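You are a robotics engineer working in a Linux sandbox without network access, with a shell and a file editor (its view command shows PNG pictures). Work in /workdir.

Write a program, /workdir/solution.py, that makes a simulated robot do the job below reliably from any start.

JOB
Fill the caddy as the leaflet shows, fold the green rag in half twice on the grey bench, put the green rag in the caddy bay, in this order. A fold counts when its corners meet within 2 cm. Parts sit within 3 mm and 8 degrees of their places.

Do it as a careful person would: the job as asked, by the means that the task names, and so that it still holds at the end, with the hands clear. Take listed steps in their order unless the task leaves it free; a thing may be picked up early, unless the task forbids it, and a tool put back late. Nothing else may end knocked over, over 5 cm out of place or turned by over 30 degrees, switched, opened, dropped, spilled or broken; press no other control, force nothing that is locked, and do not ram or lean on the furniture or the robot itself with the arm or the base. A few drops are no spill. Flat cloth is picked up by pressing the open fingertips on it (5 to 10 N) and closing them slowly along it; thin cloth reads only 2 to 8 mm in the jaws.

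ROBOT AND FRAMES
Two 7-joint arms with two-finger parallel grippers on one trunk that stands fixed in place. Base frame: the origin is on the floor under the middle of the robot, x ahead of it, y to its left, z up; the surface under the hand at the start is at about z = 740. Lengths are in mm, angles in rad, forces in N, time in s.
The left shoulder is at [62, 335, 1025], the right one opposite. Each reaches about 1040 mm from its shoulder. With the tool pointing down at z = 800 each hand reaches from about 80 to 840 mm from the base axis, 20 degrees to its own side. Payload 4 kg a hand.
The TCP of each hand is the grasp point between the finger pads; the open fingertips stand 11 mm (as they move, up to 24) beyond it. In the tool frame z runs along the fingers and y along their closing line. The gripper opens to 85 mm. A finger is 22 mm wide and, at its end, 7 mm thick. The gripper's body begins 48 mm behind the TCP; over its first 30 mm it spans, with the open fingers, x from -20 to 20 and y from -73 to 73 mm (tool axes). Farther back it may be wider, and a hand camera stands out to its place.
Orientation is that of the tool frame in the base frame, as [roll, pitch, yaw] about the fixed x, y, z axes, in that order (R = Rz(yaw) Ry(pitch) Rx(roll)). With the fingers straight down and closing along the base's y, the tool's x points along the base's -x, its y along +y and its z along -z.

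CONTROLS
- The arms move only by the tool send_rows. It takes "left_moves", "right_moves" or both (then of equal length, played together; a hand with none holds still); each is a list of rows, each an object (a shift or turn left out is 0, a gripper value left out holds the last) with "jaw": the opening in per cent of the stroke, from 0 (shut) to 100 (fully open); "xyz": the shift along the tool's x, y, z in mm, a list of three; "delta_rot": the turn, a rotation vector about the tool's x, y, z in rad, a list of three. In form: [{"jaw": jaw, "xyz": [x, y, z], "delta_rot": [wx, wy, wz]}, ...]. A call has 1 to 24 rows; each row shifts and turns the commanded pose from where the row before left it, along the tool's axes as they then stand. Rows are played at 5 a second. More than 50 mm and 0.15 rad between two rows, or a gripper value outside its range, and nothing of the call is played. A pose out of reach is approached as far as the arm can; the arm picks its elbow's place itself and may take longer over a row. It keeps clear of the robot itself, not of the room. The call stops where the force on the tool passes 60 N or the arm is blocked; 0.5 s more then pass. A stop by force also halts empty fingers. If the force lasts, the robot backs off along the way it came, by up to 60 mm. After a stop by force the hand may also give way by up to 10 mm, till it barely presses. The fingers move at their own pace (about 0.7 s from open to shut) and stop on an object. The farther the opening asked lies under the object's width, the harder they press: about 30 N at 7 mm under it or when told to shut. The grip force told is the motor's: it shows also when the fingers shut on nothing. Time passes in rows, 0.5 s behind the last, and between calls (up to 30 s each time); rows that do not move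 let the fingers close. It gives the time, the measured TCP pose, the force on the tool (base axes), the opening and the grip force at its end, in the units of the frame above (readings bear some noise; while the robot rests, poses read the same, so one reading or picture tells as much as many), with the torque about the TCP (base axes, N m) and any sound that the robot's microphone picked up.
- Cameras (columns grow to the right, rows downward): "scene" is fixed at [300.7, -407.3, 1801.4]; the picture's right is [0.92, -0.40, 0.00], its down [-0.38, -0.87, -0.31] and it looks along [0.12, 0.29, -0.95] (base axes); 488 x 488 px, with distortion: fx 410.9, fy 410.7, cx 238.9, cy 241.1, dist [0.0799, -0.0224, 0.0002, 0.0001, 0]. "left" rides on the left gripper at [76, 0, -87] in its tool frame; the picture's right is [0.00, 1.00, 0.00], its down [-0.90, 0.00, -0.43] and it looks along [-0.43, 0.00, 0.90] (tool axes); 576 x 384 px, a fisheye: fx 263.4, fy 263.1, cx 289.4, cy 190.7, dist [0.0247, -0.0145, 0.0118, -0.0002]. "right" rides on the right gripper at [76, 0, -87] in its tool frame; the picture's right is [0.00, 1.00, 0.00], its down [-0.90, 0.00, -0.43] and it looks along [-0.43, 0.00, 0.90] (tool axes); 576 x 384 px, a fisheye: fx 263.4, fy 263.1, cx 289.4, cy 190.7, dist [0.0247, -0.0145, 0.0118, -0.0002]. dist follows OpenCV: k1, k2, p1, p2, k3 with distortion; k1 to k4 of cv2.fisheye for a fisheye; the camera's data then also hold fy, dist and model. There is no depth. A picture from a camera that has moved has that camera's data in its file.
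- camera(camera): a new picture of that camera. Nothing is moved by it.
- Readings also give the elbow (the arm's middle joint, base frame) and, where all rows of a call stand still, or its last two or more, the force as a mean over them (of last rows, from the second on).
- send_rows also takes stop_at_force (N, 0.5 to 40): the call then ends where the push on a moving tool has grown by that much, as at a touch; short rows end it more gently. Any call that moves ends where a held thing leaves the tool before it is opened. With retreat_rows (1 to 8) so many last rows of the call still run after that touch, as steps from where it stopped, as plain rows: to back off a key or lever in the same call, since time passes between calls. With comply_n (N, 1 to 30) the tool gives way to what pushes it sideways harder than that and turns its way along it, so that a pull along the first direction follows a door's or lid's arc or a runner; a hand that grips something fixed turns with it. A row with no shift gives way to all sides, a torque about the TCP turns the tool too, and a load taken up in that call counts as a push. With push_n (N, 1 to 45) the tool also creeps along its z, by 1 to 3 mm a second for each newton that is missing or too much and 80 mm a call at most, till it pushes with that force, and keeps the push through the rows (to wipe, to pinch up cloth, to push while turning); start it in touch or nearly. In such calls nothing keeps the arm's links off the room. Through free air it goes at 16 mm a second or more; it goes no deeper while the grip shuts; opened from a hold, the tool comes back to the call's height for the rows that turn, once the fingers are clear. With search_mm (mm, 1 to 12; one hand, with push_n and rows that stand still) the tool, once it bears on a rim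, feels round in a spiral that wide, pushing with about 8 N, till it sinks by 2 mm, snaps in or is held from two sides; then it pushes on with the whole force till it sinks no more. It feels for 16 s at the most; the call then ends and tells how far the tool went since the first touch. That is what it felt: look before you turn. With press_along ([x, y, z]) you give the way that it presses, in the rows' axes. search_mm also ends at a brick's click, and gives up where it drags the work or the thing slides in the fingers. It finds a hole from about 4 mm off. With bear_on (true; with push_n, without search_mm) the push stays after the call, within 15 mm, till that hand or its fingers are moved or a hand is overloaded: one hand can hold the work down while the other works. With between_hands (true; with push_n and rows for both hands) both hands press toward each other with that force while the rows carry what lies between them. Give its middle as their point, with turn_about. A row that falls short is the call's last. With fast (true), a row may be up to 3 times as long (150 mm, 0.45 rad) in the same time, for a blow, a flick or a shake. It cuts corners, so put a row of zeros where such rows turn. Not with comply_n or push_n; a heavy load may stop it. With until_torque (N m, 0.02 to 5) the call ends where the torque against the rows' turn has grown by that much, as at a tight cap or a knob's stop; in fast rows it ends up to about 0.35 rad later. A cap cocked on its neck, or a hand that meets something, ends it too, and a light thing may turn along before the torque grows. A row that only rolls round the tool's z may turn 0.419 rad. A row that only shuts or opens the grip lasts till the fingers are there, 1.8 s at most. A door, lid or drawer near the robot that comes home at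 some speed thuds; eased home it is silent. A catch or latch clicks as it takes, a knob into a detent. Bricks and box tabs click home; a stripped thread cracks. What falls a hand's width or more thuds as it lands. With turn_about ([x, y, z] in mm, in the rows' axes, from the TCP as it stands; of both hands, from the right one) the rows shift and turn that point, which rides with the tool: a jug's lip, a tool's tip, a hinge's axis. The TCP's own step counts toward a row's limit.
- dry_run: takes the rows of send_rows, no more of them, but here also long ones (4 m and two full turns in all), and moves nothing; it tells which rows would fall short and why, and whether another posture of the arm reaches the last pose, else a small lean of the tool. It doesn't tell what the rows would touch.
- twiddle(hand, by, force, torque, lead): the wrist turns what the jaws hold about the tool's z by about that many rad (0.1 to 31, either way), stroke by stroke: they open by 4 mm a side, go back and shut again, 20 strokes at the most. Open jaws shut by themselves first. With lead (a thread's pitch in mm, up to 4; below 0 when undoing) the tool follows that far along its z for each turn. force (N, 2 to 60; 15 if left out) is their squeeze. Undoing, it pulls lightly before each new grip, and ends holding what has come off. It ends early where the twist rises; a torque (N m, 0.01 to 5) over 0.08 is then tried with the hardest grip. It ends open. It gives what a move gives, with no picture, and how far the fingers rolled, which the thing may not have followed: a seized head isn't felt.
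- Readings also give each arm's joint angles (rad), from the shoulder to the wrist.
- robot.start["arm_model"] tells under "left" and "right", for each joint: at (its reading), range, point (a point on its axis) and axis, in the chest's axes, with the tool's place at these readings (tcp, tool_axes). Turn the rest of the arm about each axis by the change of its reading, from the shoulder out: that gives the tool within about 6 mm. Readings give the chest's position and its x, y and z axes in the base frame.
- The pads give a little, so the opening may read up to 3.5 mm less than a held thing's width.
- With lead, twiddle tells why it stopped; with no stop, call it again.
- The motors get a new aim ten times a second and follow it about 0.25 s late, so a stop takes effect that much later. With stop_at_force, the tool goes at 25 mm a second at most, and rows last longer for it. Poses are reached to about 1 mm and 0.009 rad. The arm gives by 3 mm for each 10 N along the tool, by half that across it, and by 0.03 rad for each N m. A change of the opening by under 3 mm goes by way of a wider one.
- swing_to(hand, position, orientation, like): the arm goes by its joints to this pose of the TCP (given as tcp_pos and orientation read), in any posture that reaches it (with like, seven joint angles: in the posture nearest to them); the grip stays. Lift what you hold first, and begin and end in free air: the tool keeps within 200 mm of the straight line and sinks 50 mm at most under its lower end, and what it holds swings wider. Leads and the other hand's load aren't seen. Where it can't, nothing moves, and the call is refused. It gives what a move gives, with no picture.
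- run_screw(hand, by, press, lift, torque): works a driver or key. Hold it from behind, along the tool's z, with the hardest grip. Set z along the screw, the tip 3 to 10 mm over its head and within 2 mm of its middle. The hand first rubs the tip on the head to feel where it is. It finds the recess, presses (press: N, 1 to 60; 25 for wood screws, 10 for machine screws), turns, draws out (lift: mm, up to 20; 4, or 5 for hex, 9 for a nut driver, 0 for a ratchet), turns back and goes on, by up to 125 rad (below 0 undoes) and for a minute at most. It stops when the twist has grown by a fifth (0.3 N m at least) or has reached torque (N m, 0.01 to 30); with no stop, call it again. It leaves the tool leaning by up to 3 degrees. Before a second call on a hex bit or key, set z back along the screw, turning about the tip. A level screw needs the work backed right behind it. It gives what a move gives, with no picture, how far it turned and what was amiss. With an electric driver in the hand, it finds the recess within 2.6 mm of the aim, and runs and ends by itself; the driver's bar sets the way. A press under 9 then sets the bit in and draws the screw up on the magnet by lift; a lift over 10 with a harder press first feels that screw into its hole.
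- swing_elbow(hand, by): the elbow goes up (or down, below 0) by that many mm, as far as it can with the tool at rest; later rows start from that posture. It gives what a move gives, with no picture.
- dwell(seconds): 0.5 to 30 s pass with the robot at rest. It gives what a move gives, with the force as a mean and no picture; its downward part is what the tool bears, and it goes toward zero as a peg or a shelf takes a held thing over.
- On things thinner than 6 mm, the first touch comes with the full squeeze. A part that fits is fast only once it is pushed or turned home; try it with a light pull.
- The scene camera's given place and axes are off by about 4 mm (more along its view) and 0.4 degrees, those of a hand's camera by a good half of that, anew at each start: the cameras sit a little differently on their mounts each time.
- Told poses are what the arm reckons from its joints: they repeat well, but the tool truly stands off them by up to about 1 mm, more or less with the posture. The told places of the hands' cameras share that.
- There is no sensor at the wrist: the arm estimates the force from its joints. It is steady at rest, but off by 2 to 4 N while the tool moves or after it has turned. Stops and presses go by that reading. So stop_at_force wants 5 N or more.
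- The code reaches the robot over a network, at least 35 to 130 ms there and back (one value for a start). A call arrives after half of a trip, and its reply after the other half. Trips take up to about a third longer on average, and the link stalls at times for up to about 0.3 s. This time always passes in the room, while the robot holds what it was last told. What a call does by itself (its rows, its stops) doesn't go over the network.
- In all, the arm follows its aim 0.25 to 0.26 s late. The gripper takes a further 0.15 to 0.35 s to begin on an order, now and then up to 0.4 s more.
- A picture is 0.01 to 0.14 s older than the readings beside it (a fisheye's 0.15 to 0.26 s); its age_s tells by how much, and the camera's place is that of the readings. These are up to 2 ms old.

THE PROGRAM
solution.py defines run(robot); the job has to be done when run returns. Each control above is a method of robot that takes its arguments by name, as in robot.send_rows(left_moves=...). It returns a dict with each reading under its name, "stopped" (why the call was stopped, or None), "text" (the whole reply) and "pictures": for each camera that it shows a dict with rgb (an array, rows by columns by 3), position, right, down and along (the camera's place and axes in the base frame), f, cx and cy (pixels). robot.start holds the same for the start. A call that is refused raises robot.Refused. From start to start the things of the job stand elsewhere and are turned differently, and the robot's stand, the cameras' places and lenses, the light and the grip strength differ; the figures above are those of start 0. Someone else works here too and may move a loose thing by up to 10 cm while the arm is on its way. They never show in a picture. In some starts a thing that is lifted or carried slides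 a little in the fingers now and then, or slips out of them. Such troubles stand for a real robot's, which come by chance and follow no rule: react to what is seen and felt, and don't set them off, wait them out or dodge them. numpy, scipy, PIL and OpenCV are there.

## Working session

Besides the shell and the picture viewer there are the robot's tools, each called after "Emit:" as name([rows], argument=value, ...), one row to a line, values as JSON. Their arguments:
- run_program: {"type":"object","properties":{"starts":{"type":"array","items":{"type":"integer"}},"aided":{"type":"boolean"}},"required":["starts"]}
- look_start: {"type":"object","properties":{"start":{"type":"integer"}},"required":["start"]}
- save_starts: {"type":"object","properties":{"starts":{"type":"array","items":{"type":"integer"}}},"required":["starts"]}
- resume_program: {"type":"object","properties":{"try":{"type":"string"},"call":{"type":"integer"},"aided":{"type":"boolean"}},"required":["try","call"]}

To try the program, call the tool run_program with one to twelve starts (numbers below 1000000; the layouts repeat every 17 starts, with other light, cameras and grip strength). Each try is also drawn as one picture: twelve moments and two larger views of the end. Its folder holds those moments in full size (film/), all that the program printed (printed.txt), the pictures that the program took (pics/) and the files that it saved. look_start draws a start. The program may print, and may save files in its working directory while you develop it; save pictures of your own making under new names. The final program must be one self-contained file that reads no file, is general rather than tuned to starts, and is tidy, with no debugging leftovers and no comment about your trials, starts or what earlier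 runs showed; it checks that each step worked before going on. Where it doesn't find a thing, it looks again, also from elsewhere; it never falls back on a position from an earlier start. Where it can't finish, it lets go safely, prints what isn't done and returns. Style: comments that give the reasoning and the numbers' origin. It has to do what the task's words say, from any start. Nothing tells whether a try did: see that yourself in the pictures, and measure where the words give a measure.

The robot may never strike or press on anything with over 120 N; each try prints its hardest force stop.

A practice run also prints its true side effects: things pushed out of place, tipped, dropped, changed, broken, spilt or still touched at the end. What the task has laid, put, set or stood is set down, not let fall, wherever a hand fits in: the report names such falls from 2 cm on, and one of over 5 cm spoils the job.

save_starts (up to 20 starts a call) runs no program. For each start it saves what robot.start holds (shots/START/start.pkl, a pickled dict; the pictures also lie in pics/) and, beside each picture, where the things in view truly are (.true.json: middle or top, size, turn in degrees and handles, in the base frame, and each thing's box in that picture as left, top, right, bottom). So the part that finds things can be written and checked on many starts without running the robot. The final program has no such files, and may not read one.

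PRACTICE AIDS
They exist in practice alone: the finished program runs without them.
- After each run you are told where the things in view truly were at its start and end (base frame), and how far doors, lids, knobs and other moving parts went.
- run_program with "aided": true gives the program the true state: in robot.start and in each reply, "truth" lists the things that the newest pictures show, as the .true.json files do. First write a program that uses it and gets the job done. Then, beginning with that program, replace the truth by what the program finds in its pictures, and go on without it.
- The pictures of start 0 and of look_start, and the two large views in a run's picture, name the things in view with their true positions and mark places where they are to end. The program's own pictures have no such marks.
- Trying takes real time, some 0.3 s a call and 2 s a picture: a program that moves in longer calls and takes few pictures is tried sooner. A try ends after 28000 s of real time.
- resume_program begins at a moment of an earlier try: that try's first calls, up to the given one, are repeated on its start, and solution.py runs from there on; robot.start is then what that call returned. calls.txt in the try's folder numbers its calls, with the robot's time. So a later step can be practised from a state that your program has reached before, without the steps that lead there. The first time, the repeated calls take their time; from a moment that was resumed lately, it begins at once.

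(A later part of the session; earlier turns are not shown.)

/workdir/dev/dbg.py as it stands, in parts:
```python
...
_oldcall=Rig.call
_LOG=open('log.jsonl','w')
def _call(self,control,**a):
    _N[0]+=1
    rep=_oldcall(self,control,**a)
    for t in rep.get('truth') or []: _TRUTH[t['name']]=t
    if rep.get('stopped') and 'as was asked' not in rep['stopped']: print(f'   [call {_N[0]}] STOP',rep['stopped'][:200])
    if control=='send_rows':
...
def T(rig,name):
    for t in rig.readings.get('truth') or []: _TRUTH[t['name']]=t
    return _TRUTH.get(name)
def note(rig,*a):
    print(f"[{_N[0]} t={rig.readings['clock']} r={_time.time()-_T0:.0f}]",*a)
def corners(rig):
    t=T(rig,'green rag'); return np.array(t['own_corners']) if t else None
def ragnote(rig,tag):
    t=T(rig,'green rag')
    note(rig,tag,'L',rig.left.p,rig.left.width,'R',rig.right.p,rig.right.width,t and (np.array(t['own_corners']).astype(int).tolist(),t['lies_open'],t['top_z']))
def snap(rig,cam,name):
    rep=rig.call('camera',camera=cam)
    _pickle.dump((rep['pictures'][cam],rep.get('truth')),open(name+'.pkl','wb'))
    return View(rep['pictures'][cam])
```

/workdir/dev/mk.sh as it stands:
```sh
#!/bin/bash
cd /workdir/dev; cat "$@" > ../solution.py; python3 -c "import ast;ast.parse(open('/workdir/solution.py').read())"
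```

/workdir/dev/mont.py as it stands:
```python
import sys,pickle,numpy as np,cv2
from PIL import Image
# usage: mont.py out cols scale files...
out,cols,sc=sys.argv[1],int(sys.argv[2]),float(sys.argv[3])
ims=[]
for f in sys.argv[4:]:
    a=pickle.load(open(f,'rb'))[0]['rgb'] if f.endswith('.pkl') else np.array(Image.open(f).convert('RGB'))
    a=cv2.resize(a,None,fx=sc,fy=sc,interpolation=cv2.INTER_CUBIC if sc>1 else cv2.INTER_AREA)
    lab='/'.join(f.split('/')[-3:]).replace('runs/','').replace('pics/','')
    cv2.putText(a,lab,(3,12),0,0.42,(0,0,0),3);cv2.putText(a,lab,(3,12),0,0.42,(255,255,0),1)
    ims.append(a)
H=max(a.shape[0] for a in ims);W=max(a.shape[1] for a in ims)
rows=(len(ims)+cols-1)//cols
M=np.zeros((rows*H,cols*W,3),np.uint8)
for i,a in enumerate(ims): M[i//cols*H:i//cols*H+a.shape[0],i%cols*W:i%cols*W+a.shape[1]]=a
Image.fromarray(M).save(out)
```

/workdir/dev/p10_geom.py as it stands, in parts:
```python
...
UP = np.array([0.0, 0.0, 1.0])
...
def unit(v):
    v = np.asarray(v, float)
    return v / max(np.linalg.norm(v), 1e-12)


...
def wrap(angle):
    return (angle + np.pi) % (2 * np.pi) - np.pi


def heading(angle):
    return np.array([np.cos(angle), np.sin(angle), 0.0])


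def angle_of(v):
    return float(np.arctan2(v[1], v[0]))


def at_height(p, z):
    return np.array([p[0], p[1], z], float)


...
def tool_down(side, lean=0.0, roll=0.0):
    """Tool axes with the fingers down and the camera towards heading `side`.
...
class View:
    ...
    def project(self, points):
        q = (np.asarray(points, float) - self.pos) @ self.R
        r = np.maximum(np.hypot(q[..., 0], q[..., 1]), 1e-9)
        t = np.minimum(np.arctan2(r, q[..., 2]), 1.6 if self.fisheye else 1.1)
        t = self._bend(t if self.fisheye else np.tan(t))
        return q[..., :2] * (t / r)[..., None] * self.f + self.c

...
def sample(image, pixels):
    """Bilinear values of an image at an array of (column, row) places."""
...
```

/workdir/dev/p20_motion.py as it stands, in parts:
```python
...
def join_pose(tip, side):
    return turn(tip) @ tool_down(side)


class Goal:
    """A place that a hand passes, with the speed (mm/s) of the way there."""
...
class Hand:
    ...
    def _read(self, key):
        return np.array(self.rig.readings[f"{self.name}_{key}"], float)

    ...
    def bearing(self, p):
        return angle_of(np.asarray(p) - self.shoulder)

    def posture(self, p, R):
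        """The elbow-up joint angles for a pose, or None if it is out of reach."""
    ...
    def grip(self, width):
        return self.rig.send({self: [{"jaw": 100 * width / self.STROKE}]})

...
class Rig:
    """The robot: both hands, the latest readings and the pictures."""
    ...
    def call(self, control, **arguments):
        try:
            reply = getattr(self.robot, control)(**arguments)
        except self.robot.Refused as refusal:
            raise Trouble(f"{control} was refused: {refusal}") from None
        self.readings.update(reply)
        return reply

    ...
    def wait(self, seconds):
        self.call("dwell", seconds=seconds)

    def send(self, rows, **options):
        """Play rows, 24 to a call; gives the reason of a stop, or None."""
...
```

```bash
cd /workdir; for d in $(ls -d runs/* | tail -5); do echo $d; cat $d/printed.txt; done
```

```text
runs/005_start0
[0 t=0.0 r=0] left -3.14 [ 0.33  0.61 -0.38  0.92  0.22  1.64  2.51] [ 290.   258.1 1370.1]
[0 t=0.0 r=0] right -3.1399995926534485 [ 0.41  0.56  0.97  1.47 -0.46  1.36 -2.56] [ 270.  -246.  1380.1]
[1 t=5.4 r=3] left -0.499 [ 0.56  0.58  0.14  0.94 -0.08  1.62  0.05] [ 260.1  210.  1375. ] [ 539.3   66.4 1081.8]
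[1 t=5.4 r=3] right -0.1680089816623468 [ 0.01  0.4   0.28  1.25 -0.11  1.5   0.09] [ 225.  -334.1 1412. ] [ 530.6 -409.9 1081.7]
[1 t=5.4 r=3] want [ 0.52  0.59  0.05  0.93 -0.03  1.62  0.02] [ 264.55  218.79 1375.11]
[2 t=6.5 r=4] left [ 0.52  0.58  0.05  0.93 -0.03  1.62  0.02] [ 264.9  219.1 1374.9] [ 539.4   66.7 1082. ]
[2 t=6.5 r=4] want [-0.14  0.4   0.04  1.25 -0.01  1.5   0.01] [ 220.21 -358.41 1412.8 ]
[3 t=8.0 r=5] right [-0.13  0.39  0.06  1.25 -0.02  1.5   0.02] [ 220.1 -356.  1413. ] [ 530.5 -409.7 1081.5]
[4 t=10.0 r=6] left [ 0.27  0.06  0.21  1.62 -0.01  1.45 -0.07] [  86.   327.9 1445.1] [ 399.1  299.7 1100.2]
[5 t=10.0 r=8] right [-0.17  0.08  0.04  1.6  -0.01  1.46  0.21] [  92.  -341.1 1443.9] [ 400.2 -400.1 1100. ]
[7 t=12.3 r=10] right [-0.35  0.22  0.14  1.77 -0.04  1.16  0.51] [ 144.  -367.2 1435.1] [ 400.  -499.6 1000. ] want [-0.45  0.22  0.02  1.76 -0.01  1.16  0.48]
[9 t=16.3 r=13] right [-0.36  0.51 -0.2   1.34  0.1   1.3   1.73] [ 250.  -408.  1391.9] [ 549.7 -451.4  999.3] want [-0.22  0.5   0.04  1.35 -0.02  1.3   1.83]
[12 t=22.8 r=17] right [-0.09  0.06  0.33  1.96 -0.02  1.12 -1.15] [  85.8 -338.2 1445.2] [ 349.2 -448.8  999.7] want [-0.4   0.06 -0.    1.95 -0.    1.12 -1.18]
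[14 t=26.1 r=20] right [ 0.41  0.4  -0.18  1.52  0.07  1.24 -0.59] [ 211.1 -271.  1412.8] [450.7 -99.9 998.9] want [ 0.56  0.39  0.04  1.53 -0.01  1.24 -0.51]
runs/005_start12
[0 t=0.0 r=0] left -3.1400035926586516 [-0.09  0.43 -0.57  1.38  0.23  1.4   2.66] [ 232.   352.1 1408.2]
[0 t=0.0 r=0] right 3.143184899833034 [-0.53  0.38 -1.26  1.52  0.36  1.5   2.41] [ 185.  -415.  1418.1]
[1 t=5.2 r=3] left -0.2789968146879 [ 0.28  0.36 -0.01  1.31  0.    1.47 -0.  ] [ 204.1  294.1 1417.8] [ 504.5  200.9 1078.5]
[1 t=5.2 r=3] right 0.3489995926534485 [-0.15  0.2  -0.61  1.53  0.12  1.44 -0.12] [ 139.1 -347.9 1437.8] [ 413.7 -201.2 1088.5]
[1 t=5.2 r=3] want [ 0.31  0.36  0.04  1.31 -0.01  1.47  0.01] [ 203.17  290.3  1418.47]
[2 t=6.1 r=4] left [ 0.28  0.36 -0.01  1.31  0.    1.47  0.  ] [ 205.1  295.1 1418.2] [ 504.5  201.  1078.4]
[2 t=6.1 r=4] want [ 0.36  0.16  0.02  1.55 -0.    1.44  0.01] [ 123.29 -311.86 1440.4 ]
[3 t=8.6 r=5] right [ 0.33  0.15 -0.02  1.55  0.    1.44  0.  ] [ 123.  -313.7 1441. ] [ 413.4 -200.9 1088.8]
[4 t=10.4 r=6] left [ 0.16  0.06  0.08  1.62 -0.01  1.46 -0.08] [  87.   331.  1445.2] [ 399.   299.5 1100.5]
[5 t=10.4 r=8] right [ 0.    0.08  0.23  1.61 -0.02  1.46  0.23] [  94.  -336.1 1444. ] [ 399.6 -400.5 1100.2]
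[7 t=12.1 r=11] right [-0.2   0.22  0.33  1.77 -0.08  1.17  0.55] [ 152.  -354.9 1435. ] [ 398.9 -499.6  999.5] want [-0.45  0.22  0.02  1.76 -0.01  1.16  0.47]
[9 t=15.5 r=13] right [-0.24  0.5   0.    1.34  0.    1.31  1.81] [ 256.1 -382.7 1393.1] [ 550.2 -450.   999.8] want [-0.22  0.5   0.04  1.34 -0.02  1.31  1.83]
[12 t=22.2 r=18] right [ 0.09  0.06  0.52  1.96 -0.03  1.12 -1.13] [  88.1 -334.1 1445. ] [ 350.2 -449.8 1000. ] want [-0.4   0.06 -0.    1.95  0.    1.12 -1.17]
[14 t=25.8 r=22] right [ 0.57  0.38  0.07  1.54 -0.03  1.23 -0.5 ] [ 193.9 -249.9 1415.9] [449.6 -99.5 999.7] want [ 0.55  0.38  0.04  1.54 -0.02  1.23 -0.51]
runs/005_start16
[0 t=0.0 r=0] left -3.142185307179586 [ 0.3   0.4  -0.38  1.38  0.15  1.39  2.46] [ 215.   289.  1414.1]
[0 t=0.0 r=0] right 3.141184714525782 [ 2.06 -0.65  1.34  1.61  0.64  1.68  2.44] [ 185.8 -546.9 1363. ]
[2 t=6.3 r=5] left -0.5500035926586516 [ 0.61  0.35  0.09  1.32 -0.04  1.47  0.03] [ 182.9  251.  1418.9] [ 451.1   88.6 1079.1]
[2 t=6.3 r=5] right -0.03699840734554287 [ 2.21 -0.17  2.14  1.61  0.15  1.44 -0.12] [ 112.2 -375.1 1439.9] [ 422.2 -342.3 1090.6]
[2 t=6.3 r=5] want [ 0.57  0.35  0.04  1.32 -0.02  1.47  0.01] [ 185.4   255.42 1419.56]
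[3 t=7.3 r=6] left [ 0.58  0.35  0.05  1.31 -0.02  1.47  0.02] [ 184.9  253.9 1419.2] [ 451.1   88.7 1079.2]
[3 t=7.3 r=6] want [-0.03  0.12  0.01  1.58  0.    1.44  0.  ] [ 111.36 -336.68 1442.55]
[4 t=13.7 r=9] right [ 0.04  0.12  0.09  1.59 -0.01  1.44  0.02] [ 110.8 -333.1 1442.9] [ 422.4 -341.9 1090.7]
[5 t=16.1 r=11] left [ 0.31  0.06  0.24  1.62 -0.02  1.46 -0.07] [  88.1  327.  1445.2] [ 399.9  298.8 1100.3]
[6 t=16.1 r=12] right [-0.06  0.08  0.16  1.6  -0.01  1.47  0.22] [  95.  -338.  1444.1] [ 399.6 -400.2 1100.1]
[8 t=17.7 r=14] right [-0.32  0.22  0.18  1.76 -0.04  1.16  0.51] [ 147.  -365.2 1434.9] [ 400.6 -500.3  999.8] want [-0.45  0.22  0.02  1.76 -0.01  1.16  0.47]
[10 t=20.9 r=17] right [-0.34  0.51 -0.17  1.34  0.09  1.3   1.75] [ 250.1 -404.1 1393.1] [ 549.3 -448.1 1000. ] want [-0.22  0.5   0.04  1.35 -0.02  1.3   1.83]
[13 t=27.2 r=22] right [-0.07  0.06  0.35  1.96 -0.02  1.12 -1.15] [  86.8 -338.1 1445.1] [ 349.5 -449.9  999.9] want [-0.4   0.07 -0.    1.95 -0.    1.12 -1.18]
[15 t=30.4 r=24] right [ 0.43  0.39 -0.15  1.52  0.06  1.24 -0.59] [ 209.1 -268.1 1414.2] [449.3 -99.3 999.7] want [ 0.56  0.39  0.04  1.52 -0.01  1.24 -0.52]
runs/005_start4
[0 t=0.0 r=0] left -3.141001592654457 [ 0.28  0.43 -0.44  1.41  0.18  1.34  2.41] [ 229.2  288.1 1407.9]
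[0 t=0.0 r=0] right 3.1431857145261377 [-0.65  0.61 -1.38  1.5   0.59  1.52  2.42] [ 239.9 -480.1 1374. ]
[1 t=5.4 r=3] left -0.5709908146644279 [ 0.6   0.38  0.05  1.28 -0.02  1.49  0.02] [ 190.8  247.9 1416.1] [ 453.    78.1 1079.7]
[1 t=5.4 r=3] right 0.1469964073413483 [-0.29  0.31 -0.61  1.44  0.17  1.45 -0.17] [ 179.  -372.9 1426.1] [ 472.5 -268.4 1080.4]
[1 t=5.4 r=3] want [ 0.59  0.38  0.04  1.28 -0.02  1.49  0.02] [ 191.49  248.49 1416.07]
[2 t=6.3 r=4] left [ 0.59  0.38  0.05  1.28 -0.02  1.49  0.03] [ 190.8  247.9 1416.1] [ 453.1   78.3 1079.8]
[2 t=6.3 r=4] want [ 0.17  0.25  0.03  1.45 -0.01  1.44  0.01] [ 165.2  -317.82 1432.08]
[3 t=8.7 r=5] right [ 0.15  0.25  0.02  1.45 -0.01  1.44  0.01] [ 165.  -319.1 1431.8] [ 472.  -268.2 1080.6]
[4 t=10.7 r=6] left [ 0.31  0.06  0.25  1.62 -0.02  1.46 -0.07] [  87.   327.1 1445.1] [ 398.6  300.2 1099.9]
[5 t=10.7 r=9] right [-0.07  0.08  0.15  1.6  -0.01  1.46  0.22] [  93.  -338.  1444.1] [ 400.3 -399.5 1100.3]
[7 t=12.3 r=11] right [-0.26  0.22  0.26  1.77 -0.06  1.16  0.53] [ 149.1 -359.9 1435.2] [ 399.4 -501.2  999.9] want [-0.45  0.22  0.02  1.76 -0.    1.16  0.47]
[9 t=15.6 r=14] right [-0.3   0.5  -0.1   1.34  0.06  1.3   1.77] [ 250.9 -395.  1393.9] [ 550.3 -448.6 1000.7] want [-0.21  0.5   0.04  1.35 -0.02  1.3   1.83]
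[12 t=22.1 r=18] right [-0.01  0.07  0.42  1.95 -0.03  1.13 -1.13] [  91.  -336.  1443.8] [ 350.4 -450.2 1000.1] want [-0.4   0.07 -0.    1.94 -0.    1.13 -1.17]
[14 t=25.4 r=21] right [ 0.5   0.38 -0.04  1.53  0.01  1.23 -0.54] [ 199.9 -259.  1414.8] [ 449.6  -99.7 1000.6] want [ 0.55  0.38  0.04  1.53 -0.02  1.23 -0.51]
runs/005_start9
[0 t=0.0 r=0] left -3.1379995926534483 [ 0.41  0.69 -0.39  0.84  0.24  1.65  2.45] [ 306.1  231.1 1352. ]
[0 t=0.0 r=0] right -3.14 [-0.47  0.15  0.73  1.83 -0.11  1.2  -1.91] [ 116.8 -367.2 1439.9]
[1 t=4.8 r=3] left -0.5619994073461955 [ 0.6   0.66  0.11  0.81 -0.07  1.68  0.04] [ 274.8  188.  1356.8] [ 542.6   26.6 1080.4]
[1 t=4.8 r=3] right -1.0929988146912049 [-0.61  0.09  0.54  1.67 -0.05  1.4   0.07] [  89.9 -358.9 1443.8] [ 220.9 -640.5 1079.8]
[1 t=4.8 r=3] want [ 0.58  0.66  0.05  0.81 -0.03  1.68  0.02] [ 278.55  193.45 1357.32]
[2 t=5.9 r=3] left [ 0.58  0.66  0.05  0.81 -0.03  1.68  0.02] [ 279.2  193.9 1358.1] [ 542.7   26.8 1080.5]
[2 t=5.9 r=3] want [-1.09  0.09  0.01  1.65  0.    1.39  0.  ] [  73.66 -367.42 1443.67]
[3 t=8.0 r=5] right [-1.03  0.09  0.07  1.66 -0.01  1.39  0.01] [  75.2 -366.9 1443.9] [ 221.1 -640.5 1079.4]
[4 t=11.2 r=6] left [ 0.29  0.07  0.22  1.61 -0.02  1.46 -0.06] [  90.3  327.  1443.9] [ 400.7  299.1 1100.2]
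[5 t=11.2 r=8] right [-0.53  0.1  -0.35  1.59  0.03  1.46  0.17] [  90.9 -354.9 1444. ] [ 399.9 -401.1 1100.2]
[7 t=13.7 r=11] right [-0.72  0.24 -0.31  1.75  0.08  1.16  0.38] [ 129.9 -398.1 1434.1] [ 400.5 -498.6 1000.1] want [-0.45  0.22  0.02  1.76 -0.01  1.16  0.47]
[9 t=17.8 r=13] right [-0.61  0.58 -0.65  1.33  0.35  1.34  1.54] [ 243.1 -465.9 1379. ] [ 549.4 -451.1 1000.1] want [-0.22  0.5   0.04  1.35 -0.02  1.29  1.83]
[12 t=24.5 r=18] right [-0.44  0.07 -0.05  1.95  0.    1.12 -1.18] [  83.8 -347.  1445.1] [ 349.8 -449.6 1000.3] want [-0.4   0.07 -0.    1.95  0.    1.12 -1.18]
[14 t=27.9 r=21] right [ 0.15  0.45 -0.57  1.51  0.24  1.26 -0.75] [ 238.8 -308.8 1405. ] [ 448.5  -98.6 1000.1] want [ 0.56  0.39  0.04  1.53 -0.02  1.24 -0.51]
```

```bash
cd /workdir; python3 - <<'E'
s=open('dev/dbg.py').read()
s=s.replace("_LOG=open('log.jsonl','w')","_LOG=open('log.jsonl','w')\n_OUT=open('out.txt','w')\n_print=print\ndef print(*a,**k):\n    _print(*a,file=_OUT,flush=True)\n")
open('dev/dbg.py','w').write(s)
E
cat > dev/ex.py <<'E'
def prep(rig):
    hs=(rig.left,rig.right)
    rig.go({h:[Goal(at_height(h.p,max(h.p[2],1080)),tool_down(h.bearing(h.p)))] for h in hs})
    for h in hs:
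        q=h.posture(h.p,h.R)
        if np.abs(q-h.q).max()>0.8: rig.call('swing_to',hand=h.name,position=h.p.tolist(),orientation=h._read('orientation').tolist(),like=q.tolist())
def tipoff(w):
    return np.interp(w,[0,20,42,65,85],[24.5,24,22.5,18,11])
def pinch(rig,h,p,R,w=30,push=6):
    # p: place of the fingertips' middle on the bench
    z=R[:,2]
    tcp=at_height(p,740+3+11*abs(R[2,0]))-z*tipoff(w)
    h.go(Goal(tcp+UP*70,R,jaw=w),Goal(tcp+UP*10,R),Goal(tcp+UP*2,R,speed=50))
    js=[w,w]+list(np.linspace(w,0,9)[1:])+[0,0]
    rig.send({h:[{'jaw':100*j/85} for j in js]},push_n=push,press_along=(R.T@-UP).tolist())
    ragnote(rig,'pinched '+h.name)
def toward(h,p,tilt,side):
    # tool with wrist tipped toward the shoulder
    b=h.bearing(p)
    return join_pose(-heading(b+np.pi/2)*tilt,side)
E
cat > dev/e2.py <<'E'
def run(robot):
    rig=Rig(robot); L,R=rig.left,rig.right
    prep(rig)
    c=corners(rig); ragnote(rig,'start')
    L.go(Goal([450,450,1050],tool_down(0)))
    e1=unit([-1,0.35,0]); e2=unit([0.35,1,0])
    p=c[2]+e1*10+e2*13
    R.go(Goal([500,50,1000],tool_down(angle_of(e2))))
    pinch(rig,R,p,tool_down(angle_of(e2))); snap(rig,'right','a0')
    R.go(Goal(R.p+UP*20)); 
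    L.go(Goal([550,330,900],tool_down(0))); snap(rig,'left','a1')
    c=corners(rig)
    # draw the right hand away first
    R.go(Goal([620,60,830],speed=100)); ragnote(rig,'drawn'); c=corners(rig); snap(rig,'left','a2')
    e2=unit((c[2]-c[3])*[1,1,0]); 
    pinch(rig,L,c[3]+np.array([-10,-12,0]),tool_down(np.pi/2)); snap(rig,'left','a3')
    tilt=0.5
    def two(x,z,gap=270,yc=280,speed=150,lean=0):
        pl=np.array([x,yc+gap/2,z]);pr=np.array([x,yc-gap/2,z])
        return Goal(pl,tool_down(np.pi/2),speed=speed),Goal(pr,join_pose(np.array([1.,0,0])*tilt,np.pi/2),speed=speed)
    def go(*pairs):
        rig.go({L:[p[0] for p in pairs],R:[p[1] for p in pairs]})
    go(two(550,900,230,220),two(450,1120,250)); ragnote(rig,'up'); snap(rig,'scene','a4')
    for gap in (260,270,280,290):
        go(two(450,1120,gap)); rig.wait(0.5); ragnote(rig,f'gap {gap} {L.force} {R.force}')
    snap(rig,'left','a5')
    go(two(330,1080,275)); rig.wait(1)
    go(two(380,1030,275),two(480,900,275),two(600,800,275),two(660,775,275),two(680,770,275)); ragnote(rig,'laid'); snap(rig,'scene','a6'); snap(rig,'left','a7')
    rig.send({L:[{'jaw':30}],R:[{'jaw':30}]})
    go(two(680,850,275))
    rig.go({L:[Goal([450,300,1100],tool_down(0))],R:[Goal([400,-100,1000],tool_down(0))]}); ragnote(rig,'flat'); snap(rig,'left','a8'); snap(rig,'scene','a9')
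E
dev/mk.sh p10_geom.py p20_motion.py dbg.py ex.py e2.py
```

```text
(no output)
```

Emit:
run_program(starts=[0], aided=true)

```text
start 0: the program ran to its end; ended at 66 s after 35 calls; force stops 0; side effects: none; picture: runs/006_start0/film.png
truly, at the start (base frame, mm): paint caddy middle [492.0, -81.0, 757.0], turned -95.0 degrees; orange dropper bottle middle [410.0, -421.0, 787.0], turned -20.0 degrees; brown dropper bottle middle [363.0, -315.0, 779.0], turned 171.0 degrees; grey dropper bottle middle [343.0, -450.0, 779.0], turned -26.0 degrees; yellow pigment jar middle [598.0, -497.0, 761.0], turned -53.0 degrees; white rinsing cup middle [408.0, -501.0, 772.0], turned 14.0 degrees; red stippling brush middle [460.0, -385.0, 818.0], turned -90.0 degrees; green rag middle [520.0, 229.0, 759.0], its own corners [[514.0, 293.0, 763.0], [443.0, 257.0, 745.0], [611.0, 113.0, 741.0], [623.0, 260.0, 741.0]], 35% lying open; grey bench top [725.0, -20.0, 740.0], turned -90.0 degrees; caddy bay top [487.0, -143.0, 746.0], turned -95.0 degrees; bottle board middle [465.0, -385.0, 753.0], turned -90.0 degrees; paint caddy leaflet middle [811.0, -142.0, 873.0], turned -83.0 degrees
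truly, at the end (base frame, mm): paint caddy middle [492.0, -81.0, 757.0], turned -95.0 degrees; orange dropper bottle middle [410.0, -421.0, 787.0], turned -20.0 degrees; brown dropper bottle middle [363.0, -315.0, 779.0], turned 171.0 degrees; grey dropper bottle middle [343.0, -450.0, 779.0], turned -26.0 degrees; yellow pigment jar middle [598.0, -497.0, 761.0], turned -53.0 degrees; white rinsing cup middle [408.0, -501.0, 772.0], turned 14.0 degrees; red stippling brush middle [460.0, -385.0, 818.0], turned -90.0 degrees; green rag middle [524.0, 229.0, 757.0], its own corners [[512.0, 298.0, 763.0], [439.0, 256.0, 745.0], [619.0, 108.0, 741.0], [630.0, 264.0, 741.0]], 37% lying open; grey bench top [725.0, -20.0, 740.0], turned -90.0 degrees; caddy bay top [487.0, -143.0, 746.0], turned -95.0 degrees; bottle board middle [465.0, -385.0, 753.0], turned -90.0 degrees; paint caddy leaflet middle [811.0, -142.0, 873.0], turned -83.0 degrees
```

```bash
cd /workdir; d=$(ls -d runs/* | tail -1); cat $d/out.txt; python3 dev/mont.py tmp/a.png 4 0.75 $d/a*.pkl
```

```text
[1 t=5.4 r=3] start L [ 539.3   66.4 1081.8] 85.1 R [ 530.6 -409.9 1081.7] 85.1 ([[514, 293, 763], [443, 257, 745], [611, 113, 741], [623, 260, 741]], 0.35, 808.0)
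[5 t=22.0 r=22] pinched right L [ 450.9  450.1 1051.6] 85.1 R [606.5 129.9 765.8] 0.0 ([[514, 293, 764], [439, 256, 745], [619, 110, 741], [623, 260, 741]], 0.36, 807.0)
[10 t=27.1 r=29] drawn L [549.  331.8 899.8] 85.1 R [619.9  60.4 830.6] 0.0 ([[514, 293, 764], [439, 256, 745], [619, 110, 741], [623, 260, 741]], 0.36, 807.0)
[13 t=40.2 r=53] pinched left L [614.5 247.4 766.7] 0.0 R [620.1  60.4 830.6] 0.0 ([[511, 299, 762], [439, 256, 745], [619, 108, 741], [626, 256, 741]], 0.36, 809.0)
[15 t=43.9 r=58] up L [ 451.   406.7 1118.1] 0.0 R [ 450.8  154.6 1119.9] 0.0 ([[512, 298, 763], [439, 256, 745], [619, 108, 741], [630, 264, 741]], 0.37, 808.0)
[18 t=46.0 r=60] gap 260 [ 6.3 -1.3  1.3] [1.1 2.1 1.1] L [ 449.8  409.4 1120.2] 0.0 R [ 449.8  150.3 1119.4] 0.0 ([[512, 298, 763], [439, 256, 745], [619, 108, 741], [630, 264, 741]], 0.37, 808.0)
[20 t=47.8 r=61] gap 270 [ 5.7 -1.4  0.7] [2.1 1.3 1.6] L [ 450.3  415.4 1119.8] 0.0 R [ 450.4  145.1 1120.5] 0.0 ([[512, 298, 763], [439, 256, 745], [619, 108, 741], [630, 264, 741]], 0.37, 808.0)
[22 t=49.7 r=63] gap 280 [ 5.7 -1.6  1. ] [1.4 1.3 3.2] L [ 449.9  420.2 1120.1] 0.0 R [ 450.4  140.2 1120.1] 0.0 ([[512, 298, 763], [439, 256, 745], [619, 108, 741], [630, 264, 741]], 0.37, 808.0)
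[24 t=51.5 r=64] gap 290 [ 5.7 -1.   0.9] [1.5 1.4 2. ] L [ 450.5  424.7 1120.3] 0.0 R [ 449.2  135.3 1120.1] 0.0 ([[512, 298, 763], [439, 256, 745], [619, 108, 741], [630, 264, 741]], 0.37, 808.0)
[28 t=59.4 r=71] laid L [678.9 418.9 768.2] 0.0 R [680.5 140.9 771.5] 0.0 ([[512, 298, 763], [439, 256, 745], [619, 108, 741], [630, 264, 741]], 0.37, 808.0)
[33 t=65.7 r=76] flat L [ 449.7  299.6 1100. ] 26.0 R [ 398.6 -100.   999.1] 26.0 ([[512, 298, 763], [439, 256, 745], [619, 108, 741], [630, 264, 741]], 0.37, 808.0)
```

View /workdir/tmp/a.png

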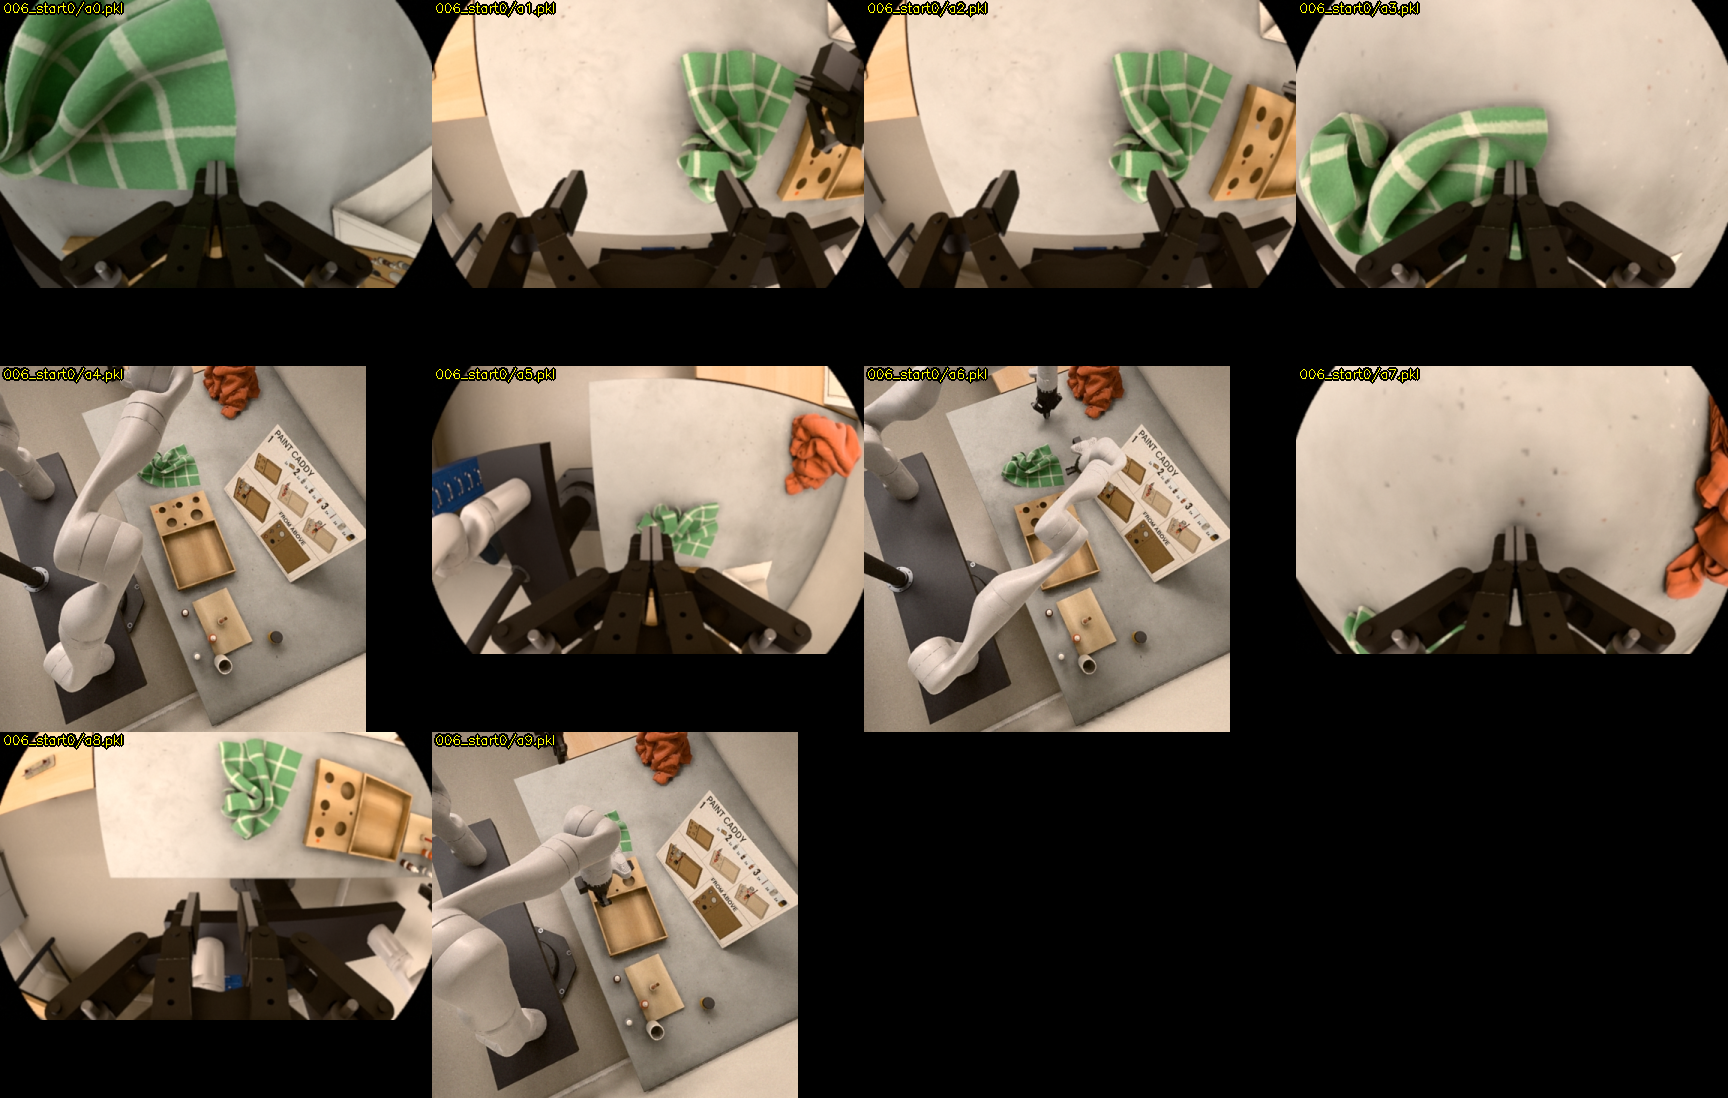

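```bash
cd /workdir; cat > dev/e3.py <<'E'
def cornerframe(v,c):
    # edge directions at the corner from the green outline
    xs=np.arange(-60,61,1.0); X,Y=np.meshgrid(xs,xs)
    P=np.dstack([X+c[0],Y+c[1],X*0+741]); im=sample(v.rgb,v.project(P)).astype(float)
    m=(im[...,1]>im[...,0]*1.12)&(np.hypot(X,Y)<50)
    return np.arctan2(Y[m].mean(),X[m].mean())
def run(robot):
    rig=Rig(robot); L,R=rig.left,rig.right
    prep(rig)
    R.go(Goal([400,-400,1050],tool_down(0)))
    # (opening, centre along e1, along e2, closing dir: 0=e1, 45 diag, 135 across)
    tests=[(42,14,24,90),(42,14,14,90),(50,14,32,90),(40,14,28,90),(30,14,22,90),(50,20,20,45),(50,30,30,45),(50,22,22,135),(60,14,20,90),(70,14,20,90),(50,25,25,135)]
    for i,(w,a,b,d) in enumerate(tests):
        c=corners(rig)[2]
        L.go(Goal([c[0]-20,c[1]+20,900],tool_down(0),jaw=85)); v=snap(rig,'left',f'b{i:02d}a'); c=corners(rig)[2]
        diag=cornerframe(v,c); e1=heading(diag+np.pi/4); e2=heading(diag-np.pi/4)
        cd=diag+np.pi/4-np.radians(d)
        side=cd+np.pi/2; side=wrap(2*side)/2
        note(rig,'TEST',w,a,b,d,'diag',np.degrees(diag))
        pinch(rig,L,c+e1*a+e2*b,tool_down(side),w); 
        L.go(Goal(L.p+UP*25,speed=80)); snap(rig,'left',f'b{i:02d}b'); note(rig,'   lifted',L.width,corners(rig)[2]-L.p)
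        L.go(Goal(at_height(L.p,770),speed=80)); L.grip(w); L.go(Goal(L.p+UP*50)); note(rig,'   released',corners(rig)[2]-c)
E
dev/mk.sh p10_geom.py p20_motion.py dbg.py ex.py e3.py
```

```text
(no output)
```

Emit:
run_program(starts=[0], aided=true)

```text
start 0: the program ran to its end; ended at 232 s after 101 calls; force stops 0; side effects: none; picture: runs/007_start0/film.png
truly, at the start (base frame, mm): paint caddy middle [492.0, -81.0, 757.0], turned -95.0 degrees; orange dropper bottle middle [410.0, -421.0, 787.0], turned -20.0 degrees; brown dropper bottle middle [363.0, -315.0, 779.0], turned 171.0 degrees; grey dropper bottle middle [343.0, -450.0, 779.0], turned -26.0 degrees; yellow pigment jar middle [598.0, -497.0, 761.0], turned -53.0 degrees; white rinsing cup middle [408.0, -501.0, 772.0], turned 14.0 degrees; red stippling brush middle [460.0, -385.0, 818.0], turned -90.0 degrees; green rag middle [520.0, 229.0, 759.0], its own corners [[514.0, 293.0, 763.0], [443.0, 257.0, 745.0], [611.0, 113.0, 741.0], [623.0, 260.0, 741.0]], 35% lying open; grey bench top [725.0, -20.0, 740.0], turned -90.0 degrees; caddy bay top [487.0, -143.0, 746.0], turned -95.0 degrees; bottle board middle [465.0, -385.0, 753.0], turned -90.0 degrees; paint caddy leaflet middle [811.0, -142.0, 873.0], turned -83.0 degrees
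truly, at the end (base frame, mm): paint caddy middle [530.0, -19.0, 757.0], turned -94.0 degrees; orange dropper bottle middle [410.0, -421.0, 787.0], turned -20.0 degrees; brown dropper bottle middle [363.0, -315.0, 779.0], turned 171.0 degrees; grey dropper bottle middle [343.0, -450.0, 779.0], turned -26.0 degrees; yellow pigment jar middle [598.0, -497.0, 761.0], turned -53.0 degrees; white rinsing cup middle [408.0, -501.0, 772.0], turned 14.0 degrees; red stippling brush middle [460.0, -385.0, 818.0], turned -90.0 degrees; green rag middle [532.0, 218.0, 760.0], its own corners [[522.0, 288.0, 771.0], [408.0, 231.0, 757.0], [634.0, 125.0, 782.0], [628.0, 258.0, 741.0]], 32% lying open; grey bench top [725.0, -20.0, 740.0], turned -90.0 degrees; caddy bay top [526.0, -81.0, 746.0], turned -94.0 degrees; bottle board middle [465.0, -385.0, 753.0], turned -90.0 degrees; paint caddy leaflet middle [811.0, -142.0, 873.0], turned -83.0 degrees
```

```bash
cd /workdir; d=$(ls -d runs/* | tail -1); grep -v pinched $d/out.txt; python3 dev/mont.py tmp/a.png 6 0.5 $d/b*.pkl
```

```text
[4 t=8.5 r=8] TEST 42 14 24 90 diag 121.42430921000759
[8 t=14.6 r=20]    lifted 0.0 [ 14.  -23.4 -49. ]
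[11 t=18.0 r=24]    released [6. 3. 0.]
[13 t=19.5 r=27] TEST 42 14 14 90 diag 123.88980858442838
[17 t=27.1 r=43]    lifted 2.5 [ 13.8  -3.2 -25.3]
[20 t=30.6 r=50]    released [ -4. -14.   0.]
[22 t=32.1 r=52] TEST 50 14 32 90 diag 119.10582876473609
[26 t=38.7 r=66]    lifted 2.5 [ 11.8 -10.2 -41.1]
[29 t=42.3 r=72]    released [ -9. -13.   0.]
[31 t=43.5 r=74] TEST 40 14 28 90 diag 111.00674357871262
[35 t=56.1 r=101]    lifted 2.5 [ 11.9 -11.9 -41.5]
[38 t=59.6 r=108]    released [ -9. -13.   0.]
[40 t=61.1 r=111] TEST 30 14 22 90 diag 105.05301686516887
[44 t=67.4 r=119]    lifted 0.0 [  0.7 -26.7 -57.6]
[47 t=70.6 r=125]    released [10.  9.  0.]
[49 t=72.3 r=127] TEST 50 20 20 45 diag 113.3495547809395
[53 t=79.3 r=143]    lifted 2.1 [ -6.  -15.5 -37.6]
[56 t=83.0 r=150]    released [  6. -11.   0.]
[58 t=84.4 r=152] TEST 50 30 30 45 diag 119.99627626621879
[62 t=96.5 r=177]    lifted 1.1 [ 13.  -19.2 -38. ]
[65 t=100.1 r=183]    released [ 0. -2.  1.]
[67 t=101.7 r=185] TEST 50 22 22 135 diag 114.6753360094051
[71 t=114.9 r=211]    lifted 2.5 [ 15.8 -30.4  -8.4]
[74 t=119.8 r=218]    released [ 3. -3. 28.]
[76 t=122.6 r=221] TEST 60 14 20 90 diag 113.12768093270037
[80 t=144.8 r=272]    lifted 30.0 [11.3  5.7  5.2]
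[83 t=148.5 r=279]    released [13. 29.  6.]
[85 t=149.9 r=281] TEST 70 14 20 90 diag 131.0640667633091
[89 t=180.5 r=341]    lifted 28.9 [10.6  7.7  5.1]
[92 t=185.3 r=350]    released [ 7. 33.  3.]
[94 t=186.3 r=351] TEST 50 25 25 135 diag 143.8298855296123
[98 t=227.6 r=438]    lifted 27.6 [ 20.5 -21.    6.3]
[101 t=231.9 r=445]    released [ 0. -6.  3.]
```

View /workdir/tmp/a.png

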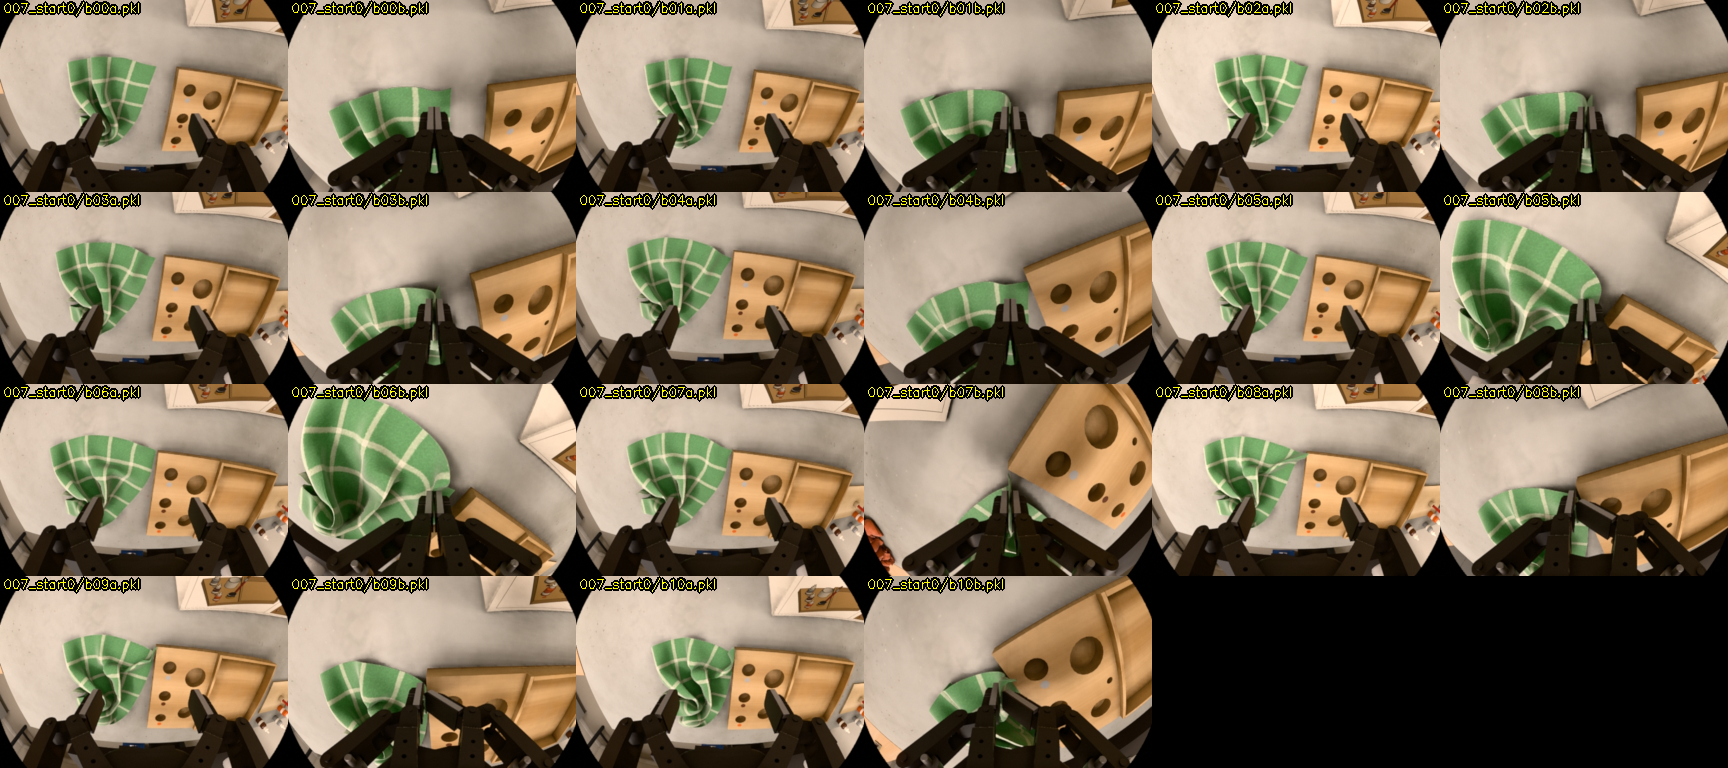

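```bash
cd /workdir; sed -i 's/def pinch(rig,h,p,R,w=30/def pinch(rig,h,p,R,w=48/' dev/ex.py; sed -i 's/p=c\[2\]+e1\*10+e2\*13/p=c[2]+e1*15+e2*14/; s/np.array(\[-10,-12,0\])/np.array([-15,-14,0])/' dev/e2.py; dev/mk.sh p10_geom.py p20_motion.py dbg.py ex.py e2.py
```

```text
(no output)
```

Emit:
run_program(starts=[0], aided=true)

```text
start 0: the program ran to its end; ended at 60 s after 35 calls; force stops 0; side effects: none; picture: runs/008_start0/film.png
truly, at the start (base frame, mm): paint caddy middle [492.0, -81.0, 757.0], turned -95.0 degrees; orange dropper bottle middle [410.0, -421.0, 787.0], turned -20.0 degrees; brown dropper bottle middle [363.0, -315.0, 779.0], turned 171.0 degrees; grey dropper bottle middle [343.0, -450.0, 779.0], turned -26.0 degrees; yellow pigment jar middle [598.0, -497.0, 761.0], turned -53.0 degrees; white rinsing cup middle [408.0, -501.0, 772.0], turned 14.0 degrees; red stippling brush middle [460.0, -385.0, 818.0], turned -90.0 degrees; green rag middle [520.0, 229.0, 759.0], its own corners [[514.0, 293.0, 763.0], [443.0, 257.0, 745.0], [611.0, 113.0, 741.0], [623.0, 260.0, 741.0]], 35% lying open; grey bench top [725.0, -20.0, 740.0], turned -90.0 degrees; caddy bay top [487.0, -143.0, 746.0], turned -95.0 degrees; bottle board middle [465.0, -385.0, 753.0], turned -90.0 degrees; paint caddy leaflet middle [811.0, -142.0, 873.0], turned -83.0 degrees
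truly, at the end (base frame, mm): paint caddy middle [492.0, -81.0, 757.0], turned -95.0 degrees; orange dropper bottle middle [410.0, -421.0, 787.0], turned -20.0 degrees; brown dropper bottle middle [363.0, -315.0, 779.0], turned 171.0 degrees; grey dropper bottle middle [343.0, -450.0, 779.0], turned -26.0 degrees; yellow pigment jar middle [598.0, -497.0, 761.0], turned -53.0 degrees; white rinsing cup middle [408.0, -501.0, 772.0], turned 14.0 degrees; red stippling brush middle [460.0, -385.0, 818.0], turned -90.0 degrees; green rag middle [481.0, 244.0, 752.0], its own corners [[441.0, 375.0, 741.0], [418.0, 172.0, 741.0], [561.0, 83.0, 741.0], [553.0, 302.0, 743.0]], 36% lying open; grey bench top [725.0, -20.0, 740.0], turned -90.0 degrees; caddy bay top [487.0, -143.0, 746.0], turned -95.0 degrees; bottle board middle [465.0, -385.0, 753.0], turned -90.0 degrees; paint caddy leaflet middle [811.0, -142.0, 873.0], turned -83.0 degrees
```

```bash
cd /workdir; d=$(ls -d runs/* | tail -1); cat $d/out.txt; python3 dev/mont.py tmp/a.png 4 0.75 $d/a*.pkl
```

```text
[1 t=5.4 r=3] start L [ 539.3   66.4 1081.8] 85.1 R [ 530.6 -409.9 1081.7] 85.1 ([[514, 293, 763], [443, 257, 745], [611, 113, 741], [623, 260, 741]], 0.35, 808.0)
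[5 t=18.4 r=15] pinched right L [ 450.9  450.4 1051.5] 85.1 R [601.8 131.1 765.8] 2.5 ([[516, 292, 767], [433, 253, 746], [597, 117, 741], [623, 260, 741]], 0.35, 806.0)
[10 t=23.4 r=28] drawn L [549.3 331.8 900.7] 85.1 R [620.7  60.3 830.4] 2.5 ([[563, 278, 746], [395, 140, 747], [616, 47, 805], [630, 229, 741]], 0.53, 823.0)
[13 t=33.3 r=58] pinched left L [616.3 214.  766.9] 2.1 R [620.8  60.2 829.6] 2.5 ([[563, 290, 750], [396, 139, 747], [616, 47, 805], [656, 261, 741]], 0.5, 823.0)
[15 t=37.2 r=76] up L [ 449.3  393.8 1116.7] 2.1 R [ 444.1  166.4 1120.7] 2.5 ([[461, 388, 874], [432, 215, 851], [444, 166, 1092], [467, 411, 1025]], 0.17, 1117.0)
[18 t=39.1 r=83] gap 260 [  3.4 -31.9   2.3] [ 2.3 31.6  1.4] L [ 451.5  402.1 1120.7] 2.1 R [ 447.4  155.2 1122.1] 2.5 ([[497, 410, 880], [449, 205, 854], [448, 155, 1093], [474, 400, 1031]], 0.12, 1117.0)
   [call 19] STOP stopped in row 1 (left hand): the arm was blocked; the commanded pose is now the measured one
   [call 19] ['stops so far: 1']
[20 t=41.5 r=91] gap 270 [ 4.4 -8.7  1.7] [ 2.5 10.5  1.2] L [ 457.4  390.8 1119.7] 2.1 R [ 448.2  150.3 1121.9] 2.5 ([[496, 389, 877], [434, 198, 850], [449, 150, 1093], [474, 395, 1027]], 0.13, 1117.0)
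   [call 21] ['stops so far: 1']
[22 t=43.6 r=98] gap 280 [  3.5 -31.9   2.8] [ 2.5 33.3  2.1] L [ 453.5  400.8 1119.9] 2.1 R [ 445.7  151.1 1121.4] 2.5 ([[494, 393, 878], [437, 201, 855], [446, 151, 1093], [471, 395, 1029]], 0.12, 1117.0)
   [call 23] STOP stopped in row 1 (left hand): the arm was blocked; the commanded pose is now the measured one
   [call 23] ['stops so far: 2']
[24 t=45.8 r=106] gap 290 [  4.9 -10.2   1. ] [ 2.2 10.6  0.2] L [ 464.8  383.6 1121.9] 2.1 R [ 448.5  141.1 1122.3] 2.5 ([[505, 373, 879], [432, 191, 852], [449, 141, 1094], [483, 385, 1029]], 0.12, 1118.0)
   [call 26] ['stops so far: 2']
   [call 28] STOP stopped in row 12 (left hand): the held thing left the tool; the commanded pose is now the measured one
   [call 28] ['stops so far: 2']
[28 t=52.1 r=124] laid L [507.8 455.8 877.1] 0.0 R [516.1 118.3 870.3] 2.5 ([[441, 375, 741], [418, 172, 741], [516, 117, 843], [553, 302, 743]], 0.31, 861.0)
   [call 31] ['stops so far: 2']
   [call 32] ['stops so far: 2']
   [call 33] ['stops so far: 2']
[33 t=60.0 r=133] flat L [ 450.3  299.6 1100.7] 26.0 R [ 400.6 -101.5  998.9] 25.3 ([[441, 375, 741], [418, 172, 741], [561, 83, 741], [553, 302, 743]], 0.36, 788.0)
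```

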